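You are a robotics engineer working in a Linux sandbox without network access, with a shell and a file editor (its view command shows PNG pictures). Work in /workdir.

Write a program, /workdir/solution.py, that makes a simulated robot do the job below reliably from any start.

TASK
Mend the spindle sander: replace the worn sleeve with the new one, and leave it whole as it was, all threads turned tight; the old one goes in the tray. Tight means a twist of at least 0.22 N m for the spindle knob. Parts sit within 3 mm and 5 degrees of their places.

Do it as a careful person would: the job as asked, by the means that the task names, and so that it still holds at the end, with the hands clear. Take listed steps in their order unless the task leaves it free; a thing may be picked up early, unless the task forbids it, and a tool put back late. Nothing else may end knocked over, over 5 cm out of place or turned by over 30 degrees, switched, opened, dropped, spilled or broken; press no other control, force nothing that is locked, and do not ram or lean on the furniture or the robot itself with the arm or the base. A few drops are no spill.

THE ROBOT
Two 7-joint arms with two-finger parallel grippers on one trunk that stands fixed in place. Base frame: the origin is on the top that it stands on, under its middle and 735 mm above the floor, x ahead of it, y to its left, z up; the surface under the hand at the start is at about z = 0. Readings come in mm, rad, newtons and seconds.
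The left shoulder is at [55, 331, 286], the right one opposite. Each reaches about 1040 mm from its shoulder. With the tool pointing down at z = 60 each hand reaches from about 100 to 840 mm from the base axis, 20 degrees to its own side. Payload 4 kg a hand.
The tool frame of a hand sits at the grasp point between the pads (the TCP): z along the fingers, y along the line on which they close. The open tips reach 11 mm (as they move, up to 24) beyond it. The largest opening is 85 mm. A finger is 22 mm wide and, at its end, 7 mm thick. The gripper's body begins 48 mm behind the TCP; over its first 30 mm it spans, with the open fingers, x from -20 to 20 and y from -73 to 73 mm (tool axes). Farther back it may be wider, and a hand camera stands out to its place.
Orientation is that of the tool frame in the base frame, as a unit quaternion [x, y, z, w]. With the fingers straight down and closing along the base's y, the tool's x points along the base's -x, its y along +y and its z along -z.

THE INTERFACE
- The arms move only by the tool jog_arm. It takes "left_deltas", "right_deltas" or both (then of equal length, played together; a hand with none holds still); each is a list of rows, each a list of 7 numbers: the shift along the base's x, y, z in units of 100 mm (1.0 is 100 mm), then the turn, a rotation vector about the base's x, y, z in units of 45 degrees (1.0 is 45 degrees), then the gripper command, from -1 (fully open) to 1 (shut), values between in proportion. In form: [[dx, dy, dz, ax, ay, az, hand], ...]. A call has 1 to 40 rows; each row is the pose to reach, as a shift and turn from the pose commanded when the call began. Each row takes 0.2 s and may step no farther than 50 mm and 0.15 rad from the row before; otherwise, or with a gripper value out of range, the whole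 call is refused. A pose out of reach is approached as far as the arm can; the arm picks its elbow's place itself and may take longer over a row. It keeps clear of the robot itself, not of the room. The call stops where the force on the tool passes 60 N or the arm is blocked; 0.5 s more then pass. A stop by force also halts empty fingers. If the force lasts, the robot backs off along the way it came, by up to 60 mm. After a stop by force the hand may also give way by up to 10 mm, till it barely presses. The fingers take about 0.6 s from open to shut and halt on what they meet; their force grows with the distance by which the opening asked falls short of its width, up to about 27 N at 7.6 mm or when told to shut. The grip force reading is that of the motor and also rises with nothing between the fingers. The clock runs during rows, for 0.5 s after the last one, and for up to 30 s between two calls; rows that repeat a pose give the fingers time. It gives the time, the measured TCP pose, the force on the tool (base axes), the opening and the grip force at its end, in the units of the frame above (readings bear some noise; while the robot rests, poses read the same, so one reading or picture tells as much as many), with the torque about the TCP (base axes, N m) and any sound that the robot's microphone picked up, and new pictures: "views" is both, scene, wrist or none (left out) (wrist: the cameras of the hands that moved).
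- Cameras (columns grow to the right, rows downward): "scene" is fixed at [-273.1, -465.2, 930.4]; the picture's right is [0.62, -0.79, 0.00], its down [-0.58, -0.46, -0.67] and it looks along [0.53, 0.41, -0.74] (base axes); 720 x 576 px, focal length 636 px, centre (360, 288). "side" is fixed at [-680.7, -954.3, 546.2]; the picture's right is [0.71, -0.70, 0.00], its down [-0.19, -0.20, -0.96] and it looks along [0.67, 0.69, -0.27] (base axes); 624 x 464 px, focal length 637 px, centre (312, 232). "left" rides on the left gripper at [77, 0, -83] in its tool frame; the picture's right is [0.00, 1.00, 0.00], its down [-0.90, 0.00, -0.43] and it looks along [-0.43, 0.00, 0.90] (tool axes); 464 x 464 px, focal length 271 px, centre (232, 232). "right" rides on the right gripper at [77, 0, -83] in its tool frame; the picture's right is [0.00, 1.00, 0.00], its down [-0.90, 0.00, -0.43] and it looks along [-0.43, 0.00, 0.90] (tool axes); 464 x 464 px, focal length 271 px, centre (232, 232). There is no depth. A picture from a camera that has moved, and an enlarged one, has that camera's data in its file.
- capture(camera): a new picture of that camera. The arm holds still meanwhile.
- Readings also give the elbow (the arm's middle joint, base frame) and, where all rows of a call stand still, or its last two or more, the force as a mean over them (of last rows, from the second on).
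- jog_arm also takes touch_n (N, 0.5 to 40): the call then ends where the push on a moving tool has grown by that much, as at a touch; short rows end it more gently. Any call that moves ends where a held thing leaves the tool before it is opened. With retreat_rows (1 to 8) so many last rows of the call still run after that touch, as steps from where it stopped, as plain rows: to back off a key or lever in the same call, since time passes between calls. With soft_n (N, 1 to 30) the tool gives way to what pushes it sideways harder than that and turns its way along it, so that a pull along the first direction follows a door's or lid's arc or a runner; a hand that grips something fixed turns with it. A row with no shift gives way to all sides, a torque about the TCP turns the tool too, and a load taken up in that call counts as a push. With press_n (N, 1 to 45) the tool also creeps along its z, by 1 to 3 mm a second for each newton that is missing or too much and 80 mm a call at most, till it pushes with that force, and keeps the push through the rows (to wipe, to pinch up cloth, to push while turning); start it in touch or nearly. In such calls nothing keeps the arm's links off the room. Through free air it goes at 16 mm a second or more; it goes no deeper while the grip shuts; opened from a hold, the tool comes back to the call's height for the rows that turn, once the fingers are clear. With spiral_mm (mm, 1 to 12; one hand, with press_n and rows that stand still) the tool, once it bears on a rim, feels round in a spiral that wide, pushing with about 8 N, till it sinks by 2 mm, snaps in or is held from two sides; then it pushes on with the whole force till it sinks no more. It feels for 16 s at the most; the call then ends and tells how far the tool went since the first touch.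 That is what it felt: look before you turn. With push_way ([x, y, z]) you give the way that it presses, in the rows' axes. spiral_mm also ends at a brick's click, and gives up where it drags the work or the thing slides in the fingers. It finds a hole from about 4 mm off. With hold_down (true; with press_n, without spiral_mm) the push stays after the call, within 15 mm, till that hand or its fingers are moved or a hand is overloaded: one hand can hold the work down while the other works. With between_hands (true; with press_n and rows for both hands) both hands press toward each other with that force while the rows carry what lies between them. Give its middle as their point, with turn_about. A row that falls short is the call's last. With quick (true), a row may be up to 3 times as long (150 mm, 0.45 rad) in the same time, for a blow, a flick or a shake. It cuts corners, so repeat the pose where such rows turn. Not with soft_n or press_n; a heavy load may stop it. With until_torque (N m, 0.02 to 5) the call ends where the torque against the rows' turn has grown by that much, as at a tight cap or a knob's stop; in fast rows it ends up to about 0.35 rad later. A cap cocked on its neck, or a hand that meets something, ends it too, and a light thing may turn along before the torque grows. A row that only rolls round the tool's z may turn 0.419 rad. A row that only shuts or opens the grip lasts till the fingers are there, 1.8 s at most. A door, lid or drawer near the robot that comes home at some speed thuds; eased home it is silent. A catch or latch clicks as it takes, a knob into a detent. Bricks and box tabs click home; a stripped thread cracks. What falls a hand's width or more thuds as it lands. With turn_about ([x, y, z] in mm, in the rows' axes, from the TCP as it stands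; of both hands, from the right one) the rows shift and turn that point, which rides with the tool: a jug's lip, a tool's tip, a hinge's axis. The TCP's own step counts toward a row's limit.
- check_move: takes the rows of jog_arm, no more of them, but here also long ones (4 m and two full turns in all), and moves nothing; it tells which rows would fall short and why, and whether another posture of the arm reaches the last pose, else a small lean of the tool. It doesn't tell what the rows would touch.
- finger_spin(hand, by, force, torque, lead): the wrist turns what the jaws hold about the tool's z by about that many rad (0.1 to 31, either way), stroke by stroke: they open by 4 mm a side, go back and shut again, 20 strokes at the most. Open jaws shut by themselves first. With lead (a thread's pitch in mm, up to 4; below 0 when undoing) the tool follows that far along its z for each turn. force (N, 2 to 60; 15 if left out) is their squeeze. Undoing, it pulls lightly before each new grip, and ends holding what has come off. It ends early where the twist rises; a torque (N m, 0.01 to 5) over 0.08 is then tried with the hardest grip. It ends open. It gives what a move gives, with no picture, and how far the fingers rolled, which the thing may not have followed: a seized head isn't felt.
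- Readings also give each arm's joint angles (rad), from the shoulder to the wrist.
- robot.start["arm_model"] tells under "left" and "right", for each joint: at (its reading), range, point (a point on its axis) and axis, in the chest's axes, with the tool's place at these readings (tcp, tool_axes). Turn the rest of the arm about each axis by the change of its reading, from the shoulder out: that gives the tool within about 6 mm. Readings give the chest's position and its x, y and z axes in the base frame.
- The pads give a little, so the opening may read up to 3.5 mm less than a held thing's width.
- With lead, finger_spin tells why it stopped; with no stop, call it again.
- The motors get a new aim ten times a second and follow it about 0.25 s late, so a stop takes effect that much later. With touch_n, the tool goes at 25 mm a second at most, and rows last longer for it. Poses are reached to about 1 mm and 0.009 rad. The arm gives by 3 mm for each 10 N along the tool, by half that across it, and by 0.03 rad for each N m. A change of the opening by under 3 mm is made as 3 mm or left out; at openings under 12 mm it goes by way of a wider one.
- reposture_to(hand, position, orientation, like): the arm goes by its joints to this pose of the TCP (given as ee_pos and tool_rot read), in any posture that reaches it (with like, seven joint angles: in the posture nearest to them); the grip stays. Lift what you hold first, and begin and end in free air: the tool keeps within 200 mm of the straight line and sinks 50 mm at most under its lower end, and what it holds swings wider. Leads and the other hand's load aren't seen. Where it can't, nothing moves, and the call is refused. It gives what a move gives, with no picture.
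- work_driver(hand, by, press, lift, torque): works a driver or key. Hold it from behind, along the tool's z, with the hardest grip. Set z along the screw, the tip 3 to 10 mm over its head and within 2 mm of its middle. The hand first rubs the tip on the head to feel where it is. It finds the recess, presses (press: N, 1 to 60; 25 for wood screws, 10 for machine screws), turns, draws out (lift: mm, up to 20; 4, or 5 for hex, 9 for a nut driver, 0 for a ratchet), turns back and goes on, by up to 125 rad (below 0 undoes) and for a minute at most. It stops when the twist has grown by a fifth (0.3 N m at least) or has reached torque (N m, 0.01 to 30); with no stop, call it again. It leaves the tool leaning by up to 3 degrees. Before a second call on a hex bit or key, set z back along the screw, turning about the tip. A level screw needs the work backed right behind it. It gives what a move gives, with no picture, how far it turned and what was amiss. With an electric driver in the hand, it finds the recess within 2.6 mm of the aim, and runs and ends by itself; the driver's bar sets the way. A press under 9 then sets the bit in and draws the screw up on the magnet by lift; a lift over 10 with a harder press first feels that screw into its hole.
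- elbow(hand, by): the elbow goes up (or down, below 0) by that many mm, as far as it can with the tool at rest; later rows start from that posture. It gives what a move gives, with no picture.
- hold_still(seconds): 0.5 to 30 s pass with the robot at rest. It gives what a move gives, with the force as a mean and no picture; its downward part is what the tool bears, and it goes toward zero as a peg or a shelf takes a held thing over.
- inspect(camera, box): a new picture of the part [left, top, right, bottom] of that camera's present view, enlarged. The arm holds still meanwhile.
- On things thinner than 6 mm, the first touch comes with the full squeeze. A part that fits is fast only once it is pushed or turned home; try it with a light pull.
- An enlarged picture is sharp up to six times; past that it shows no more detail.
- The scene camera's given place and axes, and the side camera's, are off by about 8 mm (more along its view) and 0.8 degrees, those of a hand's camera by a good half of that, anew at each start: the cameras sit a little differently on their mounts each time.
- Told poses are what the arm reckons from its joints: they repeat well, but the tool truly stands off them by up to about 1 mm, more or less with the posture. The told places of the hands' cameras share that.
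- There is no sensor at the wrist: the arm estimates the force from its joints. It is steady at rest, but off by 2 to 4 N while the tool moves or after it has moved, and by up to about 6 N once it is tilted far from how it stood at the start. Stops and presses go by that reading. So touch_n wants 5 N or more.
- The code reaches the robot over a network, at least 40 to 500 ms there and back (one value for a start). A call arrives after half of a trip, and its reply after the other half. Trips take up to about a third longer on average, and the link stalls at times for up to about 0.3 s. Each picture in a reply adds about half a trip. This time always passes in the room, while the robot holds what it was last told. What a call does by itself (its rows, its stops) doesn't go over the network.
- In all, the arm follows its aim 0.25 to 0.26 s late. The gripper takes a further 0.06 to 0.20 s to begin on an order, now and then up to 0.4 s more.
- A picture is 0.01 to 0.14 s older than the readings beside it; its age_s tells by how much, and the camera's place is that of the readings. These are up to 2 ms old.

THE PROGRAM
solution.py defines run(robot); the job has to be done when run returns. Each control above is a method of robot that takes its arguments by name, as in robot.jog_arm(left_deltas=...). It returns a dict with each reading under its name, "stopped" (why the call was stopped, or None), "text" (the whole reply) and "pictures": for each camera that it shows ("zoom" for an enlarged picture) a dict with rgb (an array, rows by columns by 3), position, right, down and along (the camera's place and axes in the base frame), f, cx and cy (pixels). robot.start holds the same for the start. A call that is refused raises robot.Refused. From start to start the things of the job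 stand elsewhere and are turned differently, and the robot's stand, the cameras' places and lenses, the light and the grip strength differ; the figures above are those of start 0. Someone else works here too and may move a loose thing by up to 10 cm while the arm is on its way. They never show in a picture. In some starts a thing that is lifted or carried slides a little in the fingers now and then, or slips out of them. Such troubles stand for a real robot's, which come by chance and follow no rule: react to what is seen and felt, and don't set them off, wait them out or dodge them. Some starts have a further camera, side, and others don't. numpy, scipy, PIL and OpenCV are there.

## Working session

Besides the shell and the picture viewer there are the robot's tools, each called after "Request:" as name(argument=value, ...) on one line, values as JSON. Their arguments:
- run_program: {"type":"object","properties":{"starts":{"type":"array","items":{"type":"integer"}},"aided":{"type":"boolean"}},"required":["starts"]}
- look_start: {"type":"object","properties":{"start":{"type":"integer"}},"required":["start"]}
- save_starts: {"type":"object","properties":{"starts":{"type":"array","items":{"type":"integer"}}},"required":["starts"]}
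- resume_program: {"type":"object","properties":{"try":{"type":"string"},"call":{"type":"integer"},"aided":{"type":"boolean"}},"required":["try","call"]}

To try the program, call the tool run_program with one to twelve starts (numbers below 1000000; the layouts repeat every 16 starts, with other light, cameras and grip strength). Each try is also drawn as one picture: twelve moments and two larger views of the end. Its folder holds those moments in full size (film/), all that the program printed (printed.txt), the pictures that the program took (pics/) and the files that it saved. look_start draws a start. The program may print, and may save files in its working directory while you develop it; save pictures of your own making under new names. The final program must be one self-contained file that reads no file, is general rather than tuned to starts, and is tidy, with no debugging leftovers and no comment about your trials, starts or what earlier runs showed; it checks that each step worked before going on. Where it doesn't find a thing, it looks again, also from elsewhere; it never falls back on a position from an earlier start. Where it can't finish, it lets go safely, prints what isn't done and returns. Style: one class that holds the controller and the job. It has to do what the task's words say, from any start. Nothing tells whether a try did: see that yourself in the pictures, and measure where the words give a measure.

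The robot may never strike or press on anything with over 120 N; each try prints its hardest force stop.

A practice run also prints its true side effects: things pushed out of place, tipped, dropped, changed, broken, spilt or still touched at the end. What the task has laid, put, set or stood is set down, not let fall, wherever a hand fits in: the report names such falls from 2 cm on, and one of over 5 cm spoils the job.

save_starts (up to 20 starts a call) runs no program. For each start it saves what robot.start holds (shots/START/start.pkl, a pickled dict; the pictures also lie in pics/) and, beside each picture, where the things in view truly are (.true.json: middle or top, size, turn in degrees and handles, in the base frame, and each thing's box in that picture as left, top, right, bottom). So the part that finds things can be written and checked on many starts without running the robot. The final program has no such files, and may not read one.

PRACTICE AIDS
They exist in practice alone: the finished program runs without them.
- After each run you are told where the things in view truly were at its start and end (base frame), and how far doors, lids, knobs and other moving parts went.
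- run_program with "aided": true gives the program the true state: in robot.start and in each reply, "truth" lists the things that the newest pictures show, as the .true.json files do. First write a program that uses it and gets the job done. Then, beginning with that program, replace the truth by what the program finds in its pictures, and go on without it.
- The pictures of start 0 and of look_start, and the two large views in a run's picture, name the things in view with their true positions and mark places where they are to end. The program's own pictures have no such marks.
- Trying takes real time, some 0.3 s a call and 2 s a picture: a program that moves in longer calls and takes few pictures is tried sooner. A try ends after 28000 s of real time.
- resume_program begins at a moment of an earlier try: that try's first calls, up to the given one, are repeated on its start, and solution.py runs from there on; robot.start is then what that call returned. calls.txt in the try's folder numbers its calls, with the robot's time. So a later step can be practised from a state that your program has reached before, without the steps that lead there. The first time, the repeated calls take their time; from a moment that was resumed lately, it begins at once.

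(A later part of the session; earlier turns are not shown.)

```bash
        score, pose = self.best_fit("leaflet", [self.prepared("leaflet", view) for view in views], seeds, 44, (9, 9, 0, 0, 0, 3))
        if score > GLIMPSED:
            self.place["leaflet"] = pose

    def locate(self, name):
        """Where the thing is; if that isn't known, it is looked for: from here, where it was last, then all round."""
        def views():
            yield self.look()
            self.travel([shifted(self.aim["right"], UP * max(CROSSING[2] - self.aim["right"][2, 3], 1))])
            if name in self.last_seen:
                yield from self.view_from(self.viewpoints(self.last_seen[name] * (1, 1, 0), CROSSING[2]))
            yield from self.lookouts(RING + WIDE_RING + RING)

        misleading = []
        for view in views() if name not in self.place else ():
            score, pose = self.find(name, [view], upright=name == "tray")
            if score > GLIMPSED and sum(np.linalg.norm((pose - other)[:3, 3]) < 25 for other in misleading) < 2:
                if self.examine(name, pose):
                    break
                misleading.append(pose)
        if name not in self.place:
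            raise RuntimeError(f"the {name} is nowhere to be seen")
        return self.place[name]

    def examine(self, name, pose):
        """Looks closely, from two sides, at what may be the thing, and notes how it lies if it is."""
        thing, views = THINGS[name], []
        for _ in range(2):
            points = mapped(pose, thing["edges"][:, 0])
            clear = points[:, 2].max() - points[:, 2].mean() + 70 + thing["size"] / 3
            views += self.view_from(self.viewpoints(points.mean(0), clear, views[0]["tool"] if views else None))
            score, pose = self.find(name, views, upright=name == "tray")
            if score < GLIMPSED:
                return False
        if name != "tray" and len(views) == 2:
            middle = mapped(pose, thing["edges"][:, 0].mean(0))
            seeds = [pose] + [shifted(turned(pose, (*tip, 0), middle), UP * size * thing["size"] / 2)
                              for size in (0.25, 0.5, 0.8) for tip in circle(size, 12)]
            leaning = self.best_fit(name, [self.prepared(name, view) for view in views], seeds, 15, (6, 6, 5, 9, 9, 9))
            if leaning[0] > score + 0.06:
                score, pose = leaning
        if score < SEEN:
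            return False
        if thing["period"] == 0 and tilt(pose) > 90:
            pose = pose @ frame(UP * thing["height"], axes=DOWN)
        if tilt(pose) < UPRIGHT:
            pose = frame(pose[:3, 3], heading(pose))
            if "seat" in thing and np.linalg.norm((pose - self.seat(name))[:2, 3]) < 5:
                pose[:2, 3] = self.seat(name)[:2, 3]
                self.fitted.add(name)
        self.place[name] = pose
        return True

    def confirm(self, name, least=None):
        """Looks whether the thing is where it is thought to be, and corrects that. Tells how far off it was (mm);
        a thing that isn't there is endlessly far off, and its place is forgotten."""
        pose, period = self.place[name], THINGS[name]["period"]
        seeds = [pose @ frame(yaw=yaw) for yaw in range(0, 72 if name == "knob" else 1, 18)]
        score, seen = self.best_fit(name, [self.prepared(name, self.look())], seeds, 9, (6, 6, 0, 0, 0, 9 * bool(period or tilt(pose) > 1)))
        if score < (least or SEEN):
            self.last_seen[name] = self.place.pop(name)[:3, 3]
            self.fitted.discard(name)
            return np.inf
        off = np.linalg.norm((seen - pose)[:3, 3])
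        if name not in self.fitted or off > 3:
            self.place[name] = seen
        elif name == "knob":
            self.place[name] = frame(pose[:3, 3], heading(seen))
        return off

    def gauge(self):
        """Looks whether the held thing has slid in the fingers, and notes how it sits now."""
        name, tool = self.held, self.tool()
        views, pose = [self.prepared(name, self.look())], tool @ self.in_hand
        spread = (4, 0.5, 4, 0, 4, 9 * (name == "knob"))
        kept = self.best_fit(name, views, [pose], 0, spread, tool[:3, :3])
        seeds = [turned(pose, tool[:3, 1] * np.radians(pitch), mapped(tool, 8 * UP)) for pitch in range(-24, 25, 6)]
        slid = self.best_fit(name, views, seeds, 12, spread, tool[:3, :3])
        score, seen = slid if slid[0] > kept[0] + 0.08 else kept
        middle = UP * THINGS[name]["height"] / 2
        shift, ray = mapped(seen, middle) - mapped(pose, middle), mapped(pose, middle) - views[0]["camera"][:3, 3]
        across = np.linalg.norm(np.cross(shift, ray)) / np.linalg.norm(ray)
        if score > SEEN and (across > 1.5 or abs(turn_between(pose, seen) @ tool[:3, 1]) > np.radians(3.5)):
            self.in_hand = np.linalg.inv(tool) @ seen
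'''
rep('''    def patches(self, name, views, heights, count):
        """The points over the bench at which edges of the thing's colour crowd, the most crowded first."""
        xs, ys = np.arange(-120.0, 520, 6), np.arange(-560.0, 660, 6)
        points = lattice(xs, ys, [0])
        points[:, 2] = heights(points)
''','''    def patches(self, name, views, lift, count):
        """The points, lift over the bench, at which edges of the thing's colour crowd, the most crowded first."""
        xs, ys = np.arange(-120.0, 520, 6), np.arange(-560.0, 660, 6)
        points = lattice(xs, ys, [0])
        points[:, 2] = self.support(points) + lift
''')
rep('''            total, seen = total + shown * sample(marks, pixels), seen + shown
''','''            total, seen = total + shown * sample(marks, pixels), seen + shown
        if "sander" in self.place:
            total *= distance(block(*BENCH, -500, 500), local(self.place["sander"], points)) < 0
''')
rep('''        tries = sorted((self.slide(thing, seed, views, shifts, reach / 6) for seed in seeds), key=lambda fit: -fit[0])
''','''        tries = sorted((self.slide(thing, seed, views, shifts, reach / 6) for seed in seeds if views), key=lambda fit: -fit[0])
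''')
rep('''            self.place = {name: pose for name, pose in self.place.items() if name == "leaflet"} | {"sander": self.place["sander"]}
            sander = self.place.pop("sander")
            sander, self.mount, share = self.align(WHOLE, sander, [self.prepared("guard", view) for view in views],
                                                   (9, 9, 0, 0, 0, 3, 5, 5, 5, 0.5, 0.5, 0.5), (14, 10, 6, 3, 2))
''','''            prepared = [self.prepared("guard", view, ["sander", *self.fitted]) for view in views]
            sander, self.mount, share = self.align(WHOLE, self.place["sander"], prepared, MOUNT_SPREAD, (14, 10, 6, 3, 2))
''')
rep('def prepared(self, name, view):','def prepared(self, name, view, skip=()):')
rep('self.obstacles(skip=[name])}','self.obstacles(skip=[name, *skip])}')
rep('''[self.prepared(name, self.look())], seeds, 9, (6, 6, 0, 0, 0, 9 * bool(period or tilt(pose) > 1)))
        if score < (least or SEEN):''','''[self.prepared(name, self.look())], seeds, 9, spread)
        if score < least:''')
rep('''        pose, period = self.place[name], THINGS[name]["period"]
''','''        pose = self.place[name]
        spread = (6, 6, 0, 0, 0, 9 * bool(THINGS[name]["period"] or tilt(pose) > 1))
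''')
rep('least=None','least=SEEN')
open('vision.py','w').write(s)

s=open('shapes.py').read()
rep('"seat": (PINS, 0, PLATE_TOP), "radius"','"seat": (PINS, 0, PLATE_TOP), "entry": PIN_TOP, "radius"')
rep('"seat": (0, 0, 134), "radius"','"seat": (0, 0, 134), "entry": SPINDLE_TOP - 1, "radius"')
rep('"seat": (0, 0, 120)}','"seat": (0, 0, 120), "entry": SPINDLE_TOP}')
rep('"seat": (0, 0, 112)}','"seat": (0, 0, 112), "entry": SPINDLE_TOP}')
s=s.replace('"seat": (0, 0, 36)}','"seat": (0, 0, 36), "entry": DRUM_TOP - 2}')
rep('YELLOW = ((0.08, -4.0, -1.6), (0.45, -0.68, 0.2))','YELLOW = ((0.08, -4.0, -1.6), (0.45, -0.56, 0.2))')
open('shapes.py','w').write(s)
E
cat >> consts.py <<'E'
TOUCH = 7.0
SEEN, GLIMPSED = 0.5, 0.4
UPRIGHT, STEEPEST = 8.0, 56.0
CROSSING = (220.0, 20.0, 240.0)
MOUNT_SPREAD = (9, 9, 0, 0, 0, 3, 5, 5, 5, 0.5, 0.5, 0.5)
FIRST_LOOKS = [(260, 50, 400), (260, 160, 420), (260, -60, 430), (200, 50, 440), (260, 50, 400)]
RING = [((20, 40, 300), -90), ((-20, -110, 330), -150), ((-10, 0, 290), -180), ((0, 0, 300), -255), ((10, 120, 340), -150), ((60, 0, 300), 0)]
WIDE_RING = [((60, 250, 280), -60), ((-20, 230, 300), -180), ((110, -20, 300), -250), ((100, -60, 330), 60), ((-60, -130, 330), -270)]
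E
cat > job.py <<'E'

    # ------------------------------------------------------------------ taking

    def seat(self, name):
        return self.place["sander"] @ frame(THINGS[name]["seat"])

    def grasps(self, name):
        """The (cost, tool pose) of the ways to take a standing thing."""
        yaws = {"guard": [0], "knob": range(0, 360, 36)}.get(name, range(0, 360, 15))
        options = [(abs(lean), self.place[name] @ frame(UP * THINGS[name]["grip"][0], yaw, DOWN @ rotation((0, np.radians(lean), 0))))
                   for yaw in yaws for lean in ((0, 15, -15, 28, -28) if "sleeve" in name else (0,))]
        if name != "worn sleeve":
            return options
        outward = (self.locate("tray")[:3, 3] - SHOULDER) * (1, 1, 0)
        wanted = np.clip((np.linalg.norm(outward) - 500) / 310, 0, 0.48) * outward / np.linalg.norm(outward)
        return [(200 * np.linalg.norm(pose[:2, 2] - wanted[:2]), pose) for _, pose in options]

    def holds(self, name, pose):
        """The (cost, tool pose) of the ways to take a fallen thing, and its width between the pads. The cheapest
        are those that let the hand stand it up with the least lean."""
        thing, options = THINGS[name], []
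        sites, width = SITES[name], thing["grip"][1]
        if name != "guard":
            level = np.degrees(np.arctan2(pose[2, 1], pose[2, 0]))
            closings = [(pose @ frame(yaw=level + yaw))[:3, 1] for yaw in range(0, 360, 36 if tilt(pose) > 165 else 180)]
        elif abs(pose[2, 1]) < 0.7:
            closings = [pose[:3, 1], -pose[:3, 1]]
        else:
            closings, sites, width = [pose[:3, 0], -pose[:3, 0]], SITES["guard's post"], 10
        fingers, body = skin(hand_solids(width + PLAY)[:7], 6), placed(pose, thing["solids"])
        for y, lean in itertools.product(closings, range(-54, 55, 9)):
            z = rotation(y * np.radians(lean)) @ (y * y[2] - UP) / np.sqrt(1 - y[2] ** 2)
            after = np.degrees(np.arccos(np.clip(-z @ pose[:3, 2] if thing["period"] else abs(z @ pose[:3, 2]), -1, 1)))
            cost = 0 if name == "worn sleeve" else max(abs(lean), after) + 100 * (after > STEEPEST)
            for site in sites:
                for depth in (5, 10, 15, 18):
                    tool = frame(mapped(pose, site) - depth * z, axes=np.c_[np.cross(y, z), y, z])
                    points = mapped(tool, fingers)
                    if points[:, 2].min() > self.support(mapped(pose, [site]))[0] + 2.5 and self.gaps(points[None], body)[0] > 4:
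                        options.append((cost + abs(lean) / 4 + depth / 2 - tool[2, 3] / 4 + (pose[:3, :3] @ site) @ z / 4, tool))
                        break
        return options, width

    def reach_for(self, name):
        """Brings the open fingers round the thing."""
        thing = THINGS[name]
        for _ in range(6):
            before = self.locate(name)
            standing = tilt(before) < UPRIGHT
            options, self.span = (self.grasps(name), thing["grip"][1]) if standing else self.holds(name, before)
            top = max(mapped(before, thing["edges"][:, 0])[:, 2].max(), (SPINDLE_TOP - 5) * (name in self.fitted))

            def lead_in(grasp):
                return UP * (top + 50 - grasp[2, 3]) if standing else -60 * grasp[:3, 2]

            grasp = self.travel(self.ranked(options, self.span + PLAY, skip=[name]), opening=self.span + PLAY, lead_in=lead_in)
            if grasp is None:
                raise InterruptedError(f"the hand has no way to the {name}")
            if name == "knob" and standing:
                self.raise_elbow(allowed=10)
            if self.confirm(name) > 8:
                continue
            turn = (heading(self.place[name] @ np.linalg.inv(before)) + 18) % 36 - 18
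            grasp = shifted(turned(grasp, UP * np.radians(turn), before[:3, 3]), (self.place[name] - before)[:3, 3])
            way = lead_in(grasp)
            self.nudge(shifted(grasp, way))
            if not self.sink(grasp, way=way / np.linalg.norm(way)) and self.confirm(name, GLIMPSED) < 4:
                return
            self.play(self.line(self.aim["right"], shifted(grasp, way), 12))
        raise InterruptedError(f"the fingers didn't get round the {name}")

    def close_on(self, name):
        self.set_opening(0, bound=True)
        if abs(self.reading["right_width"] - self.span) > 4:
            self.set_opening(self.span + PLAY, bound=True)
            raise InterruptedError(f"the fingers didn't close on the {name}")

    def pick_up(self, name):
        """Takes the thing as it stands or lies, and lifts it clear."""
        self.reach_for(name)
        fitted = name in self.fitted
        if fitted and name == "knob":
            self.unscrew()
        else:
            self.close_on(name)
        pose = self.place.pop(name)
        self.held, self.in_hand = name, np.linalg.inv(self.tool()) @ pose
        self.in_hand[1, 3] -= mapped(self.in_hand, UP * THINGS[name]["height"] / 2)[1]
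        self.fitted.discard(name)
        self.rise((PIN_TOP if name == "guard" else SPINDLE_TOP) + 15 - pose[2, 3] if fitted else 25)
        return tilt(pose) < UPRIGHT

    def take(self, name):
        """Takes the thing; one that has fallen over is stood up first, unless it only goes to the tray."""
        for _ in range(6):
            if self.pick_up(name) or name == "worn sleeve":
                return
            self.stand_up(name)
        raise InterruptedError(f"the {name} can't be stood up")

    # ------------------------------------------------------------------ putting

    def carry_over(self, options, hover):
        """Brings the held thing over the first of the (cost, pose) places that the hand can serve, and returns that."""
        self.gauge()
        grip = np.linalg.inv(self.in_hand)
        goal = self.travel(self.ranked([(cost, pose @ grip) for cost, pose in options]), lead_in=lambda _: UP * hover)
        if goal is None:
            raise InterruptedError(f"there is no way for the {self.held}")
        return goal @ self.in_hand

    def lower_onto(self, target, entry=None):
        """Lowers the held thing toward the target pose until it touches. Tells how far above it that was."""
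        self.gauge()
        goal = target @ np.linalg.inv(self.in_hand)
        self.nudge(shifted(goal, UP * (self.aim["right"][2, 3] - goal[2, 3])))
        self.sink(shifted(goal, -8 * UP), [goal[2, 3]] + ([] if entry is None else [goal[2, 3] + entry - target[2, 3]]))
        return self.tool()[2, 3] - goal[2, 3]

    def let_go(self, target):
        """Leaves the held thing at the target, and tells how far from there it is seen afterwards."""
        name, self.held = self.held, None
        self.place[name] = target
        self.set_opening(self.span + PLAY, bound=True)
        top = max(mapped(target, THINGS[name]["edges"][:, 0])[:, 2].max(), SPINDLE_TOP * (name in self.fitted))
        self.withdraw(top + 50 - self.aim["right"][2, 3])
        return self.confirm(name)

    def support(self, points):
        """The height of what lies under these points; till the sander is found, that of its plate."""
        if "sander" not in self.place:
            return np.full(len(points), PLATE_TOP)
        height = np.where(np.abs(local(self.place["sander"], points)[..., :2]).max(-1) < PLATE, PLATE_TOP, 0.0)
        if "tray" in self.place:
            inside = (np.abs(local(self.place["tray"], points)[..., :2]) < (69, 54)).all(-1)
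            height = np.where(inside, TRAY_FLOOR, height)
        return height

    def free_spots(self, radius, on_plate=False, farthest=260):
        """The (cost, point) of the places with that much room round them, the nearest to the spindle the cheapest."""
        sander = self.place["sander"]
        grid = lattice(np.arange(-120, 200, 15), np.arange(-255, farthest, 15), [0])
        inset = PLATE - np.abs(grid[:, :2]).max(1)
        spots = mapped(sander, grid[(on_plate & (inset > radius + 12)) | (inset < -radius - 16)])
        spots[:, 2] = self.support(spots)
        spots = spots[np.linalg.norm((spots - SHOULDER)[:, :2], axis=1) > STRETCH[0]]
        solids = self.obstacles(skip=["sander"]) + placed(sander, THINGS["sander"]["solids"][2:])
        gap = np.min([distance(solid, spots + height * UP) for solid in solids for height in (20, 70, 110)], 0) - radius
        costs = 0.3 * np.linalg.norm((spots - sander[:3, 3])[:, :2], axis=1) + 3 * np.maximum(45 - gap, 0)
        return list(zip(costs[gap > 12], spots[gap > 12]))

    def waiting_places(self, name):
        """The (cost, pose) of places where the thing can wait out of the way."""
        guard, options = name == "guard", []
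        busy = [self.place[other][:3, 3] for other in ["new sleeve", "tray"] + ["sander"] * guard if other in self.place]
        for cost, spot in self.free_spots(THINGS[name]["radius"], name in ("knob", "collar")):
            for yaw in (0, -45, -90, -135) if guard else [0]:
                pose = frame(spot, heading(self.place["sander"]) + yaw)
                ends = mapped(pose, [(0, 0, 0), (-66 * guard, 0, 0)])
                near = np.array([np.linalg.norm((ends - point)[:, :2], axis=1).min() for point in busy])
                options.append((cost + np.maximum((175 if guard else 115) - near, 0).sum(), pose))
        options = sorted(options, key=lambda option: option[0])
        return options[:120] if guard else self.any_way_round(options[:25], 45)

    @staticmethod
    def any_way_round(options, step):
        return [(cost, turned(pose, UP * np.radians(yaw), pose[:3, 3])) for cost, pose in options for yaw in range(0, 360, step)]

    def set_down(self, options, hover=25):
        name, target = self.held, self.carry_over(options, hover)
        if abs(self.lower_onto(target)) > 5:
            raise InterruptedError(f"the {name} didn't come to rest")
        self.let_go(target)

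    def set_aside(self, name):
        self.set_down(self.waiting_places(name))

    def grounded(self, axes):
        """The pose of the held thing, so turned, with its middle over the origin and it or the fingers just down."""
        pose = frame(axes=axes)
        points = mapped(pose, THINGS[self.held]["edges"][:, 0])
        fingers = mapped(pose @ np.linalg.inv(self.in_hand), self.hand_points(load=False))
        return shifted(pose, -np.r_[(points.min(0) + points.max(0))[:2] / 2, min(points[:, 2].min(), fingers[:, 2].min() - 1)])

    def stand_up(self, name):
        """Sets the held, fallen thing down upright or, failing that, so that it can be stood up next."""
        thing, grip = THINGS[name], np.linalg.inv(self.in_hand)
        lying = (self.tool() @ self.in_hand)[:3, :3]
        postures = [(0, np.eye(3)), (600, lying)] + [(0, DOWN)] * (thing["period"] == 0)
        if tilt(lying) > 120:
            postures += [(300, rotation(self.tool()[:3, 1] * np.radians(way * (tilt(lying) - 90))) @ lying) for way in (1, -1)]
        spots = self.free_spots(thing["size"] / 2, name != "guard", farthest=420)
        spots = sorted(spots, key=lambda spot: spot[0])[:150:3]
        options = []
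        for cost, axes in postures:
            if 180 - tilt(axes @ grip[:3, :3]) > STEEPEST + 1 or 120 < tilt(axes) < 179 > cost:
                continue
            rest = self.grounded(axes)
            frames = self.any_way_round([(cost + spot_cost / 3, frame(spot)) for spot_cost, spot in spots], 30)
            ahead = np.zeros(len(frames))
            if cost:
                holds = sorted(self.holds(name, shifted(rest, UP * self.support(np.zeros((1, 3)))[0]))[0], key=lambda hold: hold[0])[:2]
                ahead = np.min([self.crowding([pose @ hold for _, pose in frames]) + [self.lean_cost(pose @ hold) for _, pose in frames]
                                for _, hold in holds] + [ahead + 250], 0)
            options += [(own + extra + self.lean_cost(pose @ rest @ grip), pose @ rest) for (own, pose), extra in zip(frames, ahead)]
        self.set_down(options)
        self.place.pop(name, None)

    @staticmethod
    def lean_cost(tool):
        """A leaning hand reaches best with its fingers pointing away from the shoulder."""
        outward = (tool[:3, 3] - SHOULDER)[:2]
        return 60 * (np.linalg.norm(tool[:2, 2]) - tool[:2, 2] @ outward / np.linalg.norm(outward))

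    def in_tray(self, name):
        middle = local(self.locate("tray"), mapped(self.locate(name), UP * THINGS[name]["height"] / 2))
        return bool((np.abs(middle) < (50, 36, TRAY_FLOOR + 42)).all())

    def put_in_tray(self, name):
        axes = (self.tool() @ self.in_hand)[:3, :3]
        standing = tilt(axes) < 30
        rest = frame() if standing else self.grounded(axes)
        for _ in range(4):
            tray = self.locate("tray")
            spots = lattice((-34, 0, 34), (-20, 0, 20), [TRAY_FLOOR]) * (1 if standing else (0.3, 0.3, 1))
            options = [(np.linalg.norm(mapped(tray, spot) - SHOULDER) / 10 + np.hypot(*spot[:2]) / 4, tray @ frame(spot)) for spot in spots]
            target = self.carry_over([(cost, pose @ rest) for cost, pose in self.any_way_round(options, 15)], 50)
            if self.confirm("tray") < 6:
                if abs(self.lower_onto(target, entry=35)) < 4:
                    self.let_go(target)
                    if self.in_tray(name):
                        return
                    break
                self.rise(50)
        raise InterruptedError("the worn sleeve didn't come to rest in the tray")

    def fit(self, name):
        """Puts the held thing on the spindle or, the guard, on its pins."""
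        seat, entry = self.seat(name), THINGS[name]["entry"]
        options = [(0, seat)] if name == "guard" else self.any_way_round([(0, seat)], 15)
        target = self.carry_over(options, (PIN_TOP if name == "guard" else SPINDLE_TOP) + 15 - seat[2, 3])
        for miss in OFFSETS:
            short = self.lower_onto(shifted(target, (*miss, 0)), entry)
            for degrees in (12, -24, 19, -14) if "sleeve" in name else ():
                if not 2.5 < short < entry + 5 - seat[2, 3]:
                    break
                self.play(self.turn_path(shifted(self.aim["right"], -2 * UP), degrees, 0.07), bound=True)
                target = target @ frame(yaw=degrees)
                short = self.lower_onto(shifted(target, (*miss, 0)), entry)
            if abs(short) < 2.5:
                self.fitted.add(name)
                if self.let_go(target) < 3:
                    return
                break
            self.rise(max(entry + 6 - seat[2, 3] - short, 6))
        raise InterruptedError(f"the {name} didn't go on")

    # ------------------------------------------------------------------ the knob

    def turn_path(self, start, degrees, rate, lead=0.0):
        """Poses that turn the tool round the spindle, rising by lead for each turn to the left."""
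        upright = start[2, 2] < -0.99998
        count = int(np.radians(abs(degrees)) / (rate if upright else min(rate, ROW_TURN))) + 1
        return [shifted(turned(start, UP * np.radians(angle), self.place["sander"][:3, 3]), UP * lead * angle / 360)
                for angle in degrees * np.arange(count + 1) / count]

    def free_turn(self, way):
        """How far the wrist can roll that way from here, in whole steps of the knob's lobes."""
        solids = self.obstacles()
        for degrees in range(288, 0, -36):
            track = self.follow("right", self.turn_path(self.aim["right"], way * degrees, 0.3))
            if track is not None and self.arm_gap(track[1], solids) > min(15, self.arm_gap(track[1][:1], solids) - 3):
                return way * degrees
        return 0

    def feel_axis(self):
        """The gripped knob pulls the hand to the spindle along the line of the pads; that corrects the sander's place."""
        line = self.aim["right"][:3, 1] * (1, 1, 0)
        shift = 0.4 * np.clip((self.tool() - self.aim["right"])[:3, 3] @ line, -2, 2) * line
        for name in ("sander", *self.fitted):
            self.place[name] = shifted(self.place[name], shift)

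    def regrip(self, way):
        """Opens, rolls back against the way of the work (with none, to mid range) and takes the knob anew."""
        if self.opening["right"] == 0:
            self.set_opening(self.span + PLAY, bound=True)
        knob, yaw = self.place["knob"], heading(self.aim["right"][:3, :3] @ DOWN)
        start = frame(knob[:3, 3] + UP * THINGS["knob"]["grip"][0], yaw - (yaw - heading(knob) + 18) % 36 + 18, DOWN)
        self.play(self.line(self.aim["right"], start), bound=True)
        back = self.free_turn(-way) if way else 36 * round((self.free_turn(1) + self.free_turn(-1)) / 72)
        path = self.turn_path(start, back, ROLL_RATE)
        if self.play(path + path[-1:], bound=True):
            raise InterruptedError("the wrist was stopped")
        self.close_on("knob")
        self.feel_axis()

    def stroke(self, way, rate=ROLL_RATE, **options):
        """Turns the gripped knob as far as the wrist goes. Tells whether it was stopped."""
        start, degrees = self.aim["right"], self.free_turn(way)
        stopped = self.play(self.turn_path(start, degrees, rate, PITCH), bound=True, **options)
        if stopped:
            degrees = way * ((way * (heading(self.tool()) - heading(start)) + 20) % 360 - 20)
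        self.place["knob"] = shifted(self.place["knob"], UP * PITCH * degrees / 360) @ frame(yaw=degrees)
        return stopped

    def on_thread(self):
        """Tries the gripped knob with a light pull."""
        start, height = self.aim["right"], self.tool()[2, 3]
        self.play([shifted(start, 5 * UP)] * 3, bound=True)
        if self.tool()[2, 3] - height > 2.8:
            self.place["knob"] = shifted(self.place["knob"], UP * (self.tool()[2, 3] - height))
            return False
        self.play([start] * 2, bound=True)
        return True

    def unscrew(self):
        for _ in range(14):
            self.regrip(1)
            if self.stroke(1):
                raise InterruptedError("the knob was stopped")
            if not self.on_thread():
                return
            self.feel_axis()
        raise RuntimeError("the knob doesn't come off")

    def screw_on(self, name):
        top = shifted(self.seat(name), UP * (THINGS[name]["entry"] - self.seat(name)[2, 3]))
        grip = np.linalg.inv(self.in_hand)
        options = [(abs(heading((pose @ grip)[:3, :3] @ DOWN)), pose) for _, pose in self.any_way_round([(0, top)], 15)]
        for miss in OFFSETS:
            target = self.carry_over(options, 16)
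            if abs(self.lower_onto(shifted(target, (*miss, 0)))) < 2.5:
                self.place[name] = target
                try:
                    self.play([shifted(self.aim["right"], -1.5 * UP)], bound=True)
                    self.stroke(-1)
                    self.play([shifted(self.aim["right"], 1.5 * UP)], bound=True)
                    caught = self.on_thread()
                finally:
                    pose = self.place.pop(name)
                if caught:
                    self.held, self.place[name] = None, pose
                    self.fitted.add(name)
                    return self.run_down()
            self.rise(12)
        raise InterruptedError("the knob didn't take the thread")

    def run_down(self):
        """Turns the knob down its thread to the collar, and tight."""
        seat_height = self.seat("knob")[2, 3]
        for _ in range(16):
            left = self.place["knob"][2, 3] - seat_height
            self.regrip(-1)
            stopped = self.stroke(-1, ROLL_RATE / 2 if left < 2 else ROLL_RATE, until_torque=0.3)
            if stopped and self.place["knob"][2, 3] - seat_height < 1.2:
                break
        else:
            raise RuntimeError("the knob doesn't run down to its seat")
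        self.regrip(0)
        stops = 0
        for _ in range(8):
            self.reading = self.robot.finger_spin(hand="right", by=1.2, force=20, lead=PITCH, torque=TIGHT)
            self.aim["right"], self.opening["right"] = self.tool(), self.reading["right_width"]
            stops = stops + 1 if "torque asked" in (self.reading["stopped"] or "") else 0
            if stops == 2:
                self.place["knob"] = self.seat("knob")
                return self.rise(45)
        raise RuntimeError("the knob doesn't come tight")

    # ------------------------------------------------------------------ the job

    def park_left(self):
        spots = [(250, 600, 450), (300, 580, 430), (280, 520, 450), (250, 480, 430)]
        if self.aim["left"][1, 3] < spots[0][1] - 10 or self.aim["left"][0, 3] > spots[0][0] + 10:
            self.travel([frame(spot, yaw, DOWN) for spot in spots for yaw in (0, 40, -40, 80, -80, 180)], "left")
        if self.reading["left_elbow"][1] < 250:
            self.raise_elbow("left")

    def move(self, name, put):
        """Takes the thing and puts it somewhere, beginning anew when that goes amiss."""
        for _ in range(7):
            try:
                if self.held != name:
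                    if name == "worn sleeve" and self.in_tray(name):
                        return
                    self.take(name)
                return put(name)
            except (InterruptedError, self.robot.Refused) as error:
                trouble = error
            with contextlib.suppress(InterruptedError):
                self.back_off()
        raise RuntimeError(trouble)

    def back_off(self):
        if not self.held and self.span:
            self.set_opening(self.span + PLAY)
        self.withdraw(45)
        self.raise_elbow()

    def give_up(self):
        """Sets down what the hand holds and takes the hand clear."""
        with contextlib.suppress(InterruptedError):
            if self.held:
                self.stand_up(self.held)
        with contextlib.suppress(InterruptedError):
            if self.held:
                self.sink(shifted(self.aim["right"], -UP * self.aim["right"][2, 3]))
        self.held = None
        self.back_off()

    def run(self):
        steps = [(f"take the {name} off", name, self.set_aside) for name in ("guard", "knob", "collar", "washer")]
        steps += [("put the worn sleeve in the tray", "worn sleeve", self.put_in_tray)]
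        steps += [(f"put the {name} on", name, self.screw_on if name == "knob" else self.fit)
                  for name in ("new sleeve", "washer", "collar", "knob", "guard")]
        try:
            self.survey()
            while steps:
                self.move(*steps[0][1:])
                steps.pop(0)
        except (RuntimeError, InterruptedError, self.robot.Refused) as error:
            print(f"Stopped, because {error}. Not done: {'; '.join(step[0] for step in steps)}.")
            self.give_up()
        self.withdraw(80)


def run(robot):
    SanderMender(robot).run()
E
sed -i 's/^import itertools/import contextlib\nimport itertools/' geo.py
cat >> shapes.py <<'E'
# Where the pads may take a fallen thing.
SITES = {"guard": [(0, 0, 55), (0, 0, 85)], "guard's post": [(0, y, z) for y in (-10, 10) for z in (55, 80)],
         "knob": [(0, 0, 19)], "collar": [(0, 0, 7)], "washer": [(0, 0, 4)],
         "worn sleeve": [(0, 0, 37)], "new sleeve": [(0, 0, 17), (0, 0, 57)]}
E
python3 - <<'E'
s=open('/workdir/dev/shapes.py').read()
print(s[s.index('"sander": {'):s.index('"guard": {')])
E
```

```text
"sander": {
        "solids": [block(-PLATE, PLATE, -PLATE, PLATE, 0, PLATE_TOP), post(18.5, PLATE_TOP, DRUM_TOP),
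                   post(6, DRUM_TOP, SPINDLE_TOP), post(26, PLATE_TOP, 36), block(PINS - 3, PINS + 3, -15, 15, 0, PIN_TOP),
                   block(*BENCH, -60, 0), block(BENCH[1], 600, -2000, 2000, -60, 2000)],
        "edges": edges(rectangle(-PLATE, PLATE, -PLATE, PLATE), PLATE_TOP - 1, PLATE_TOP, 5)[::2]},
    
```

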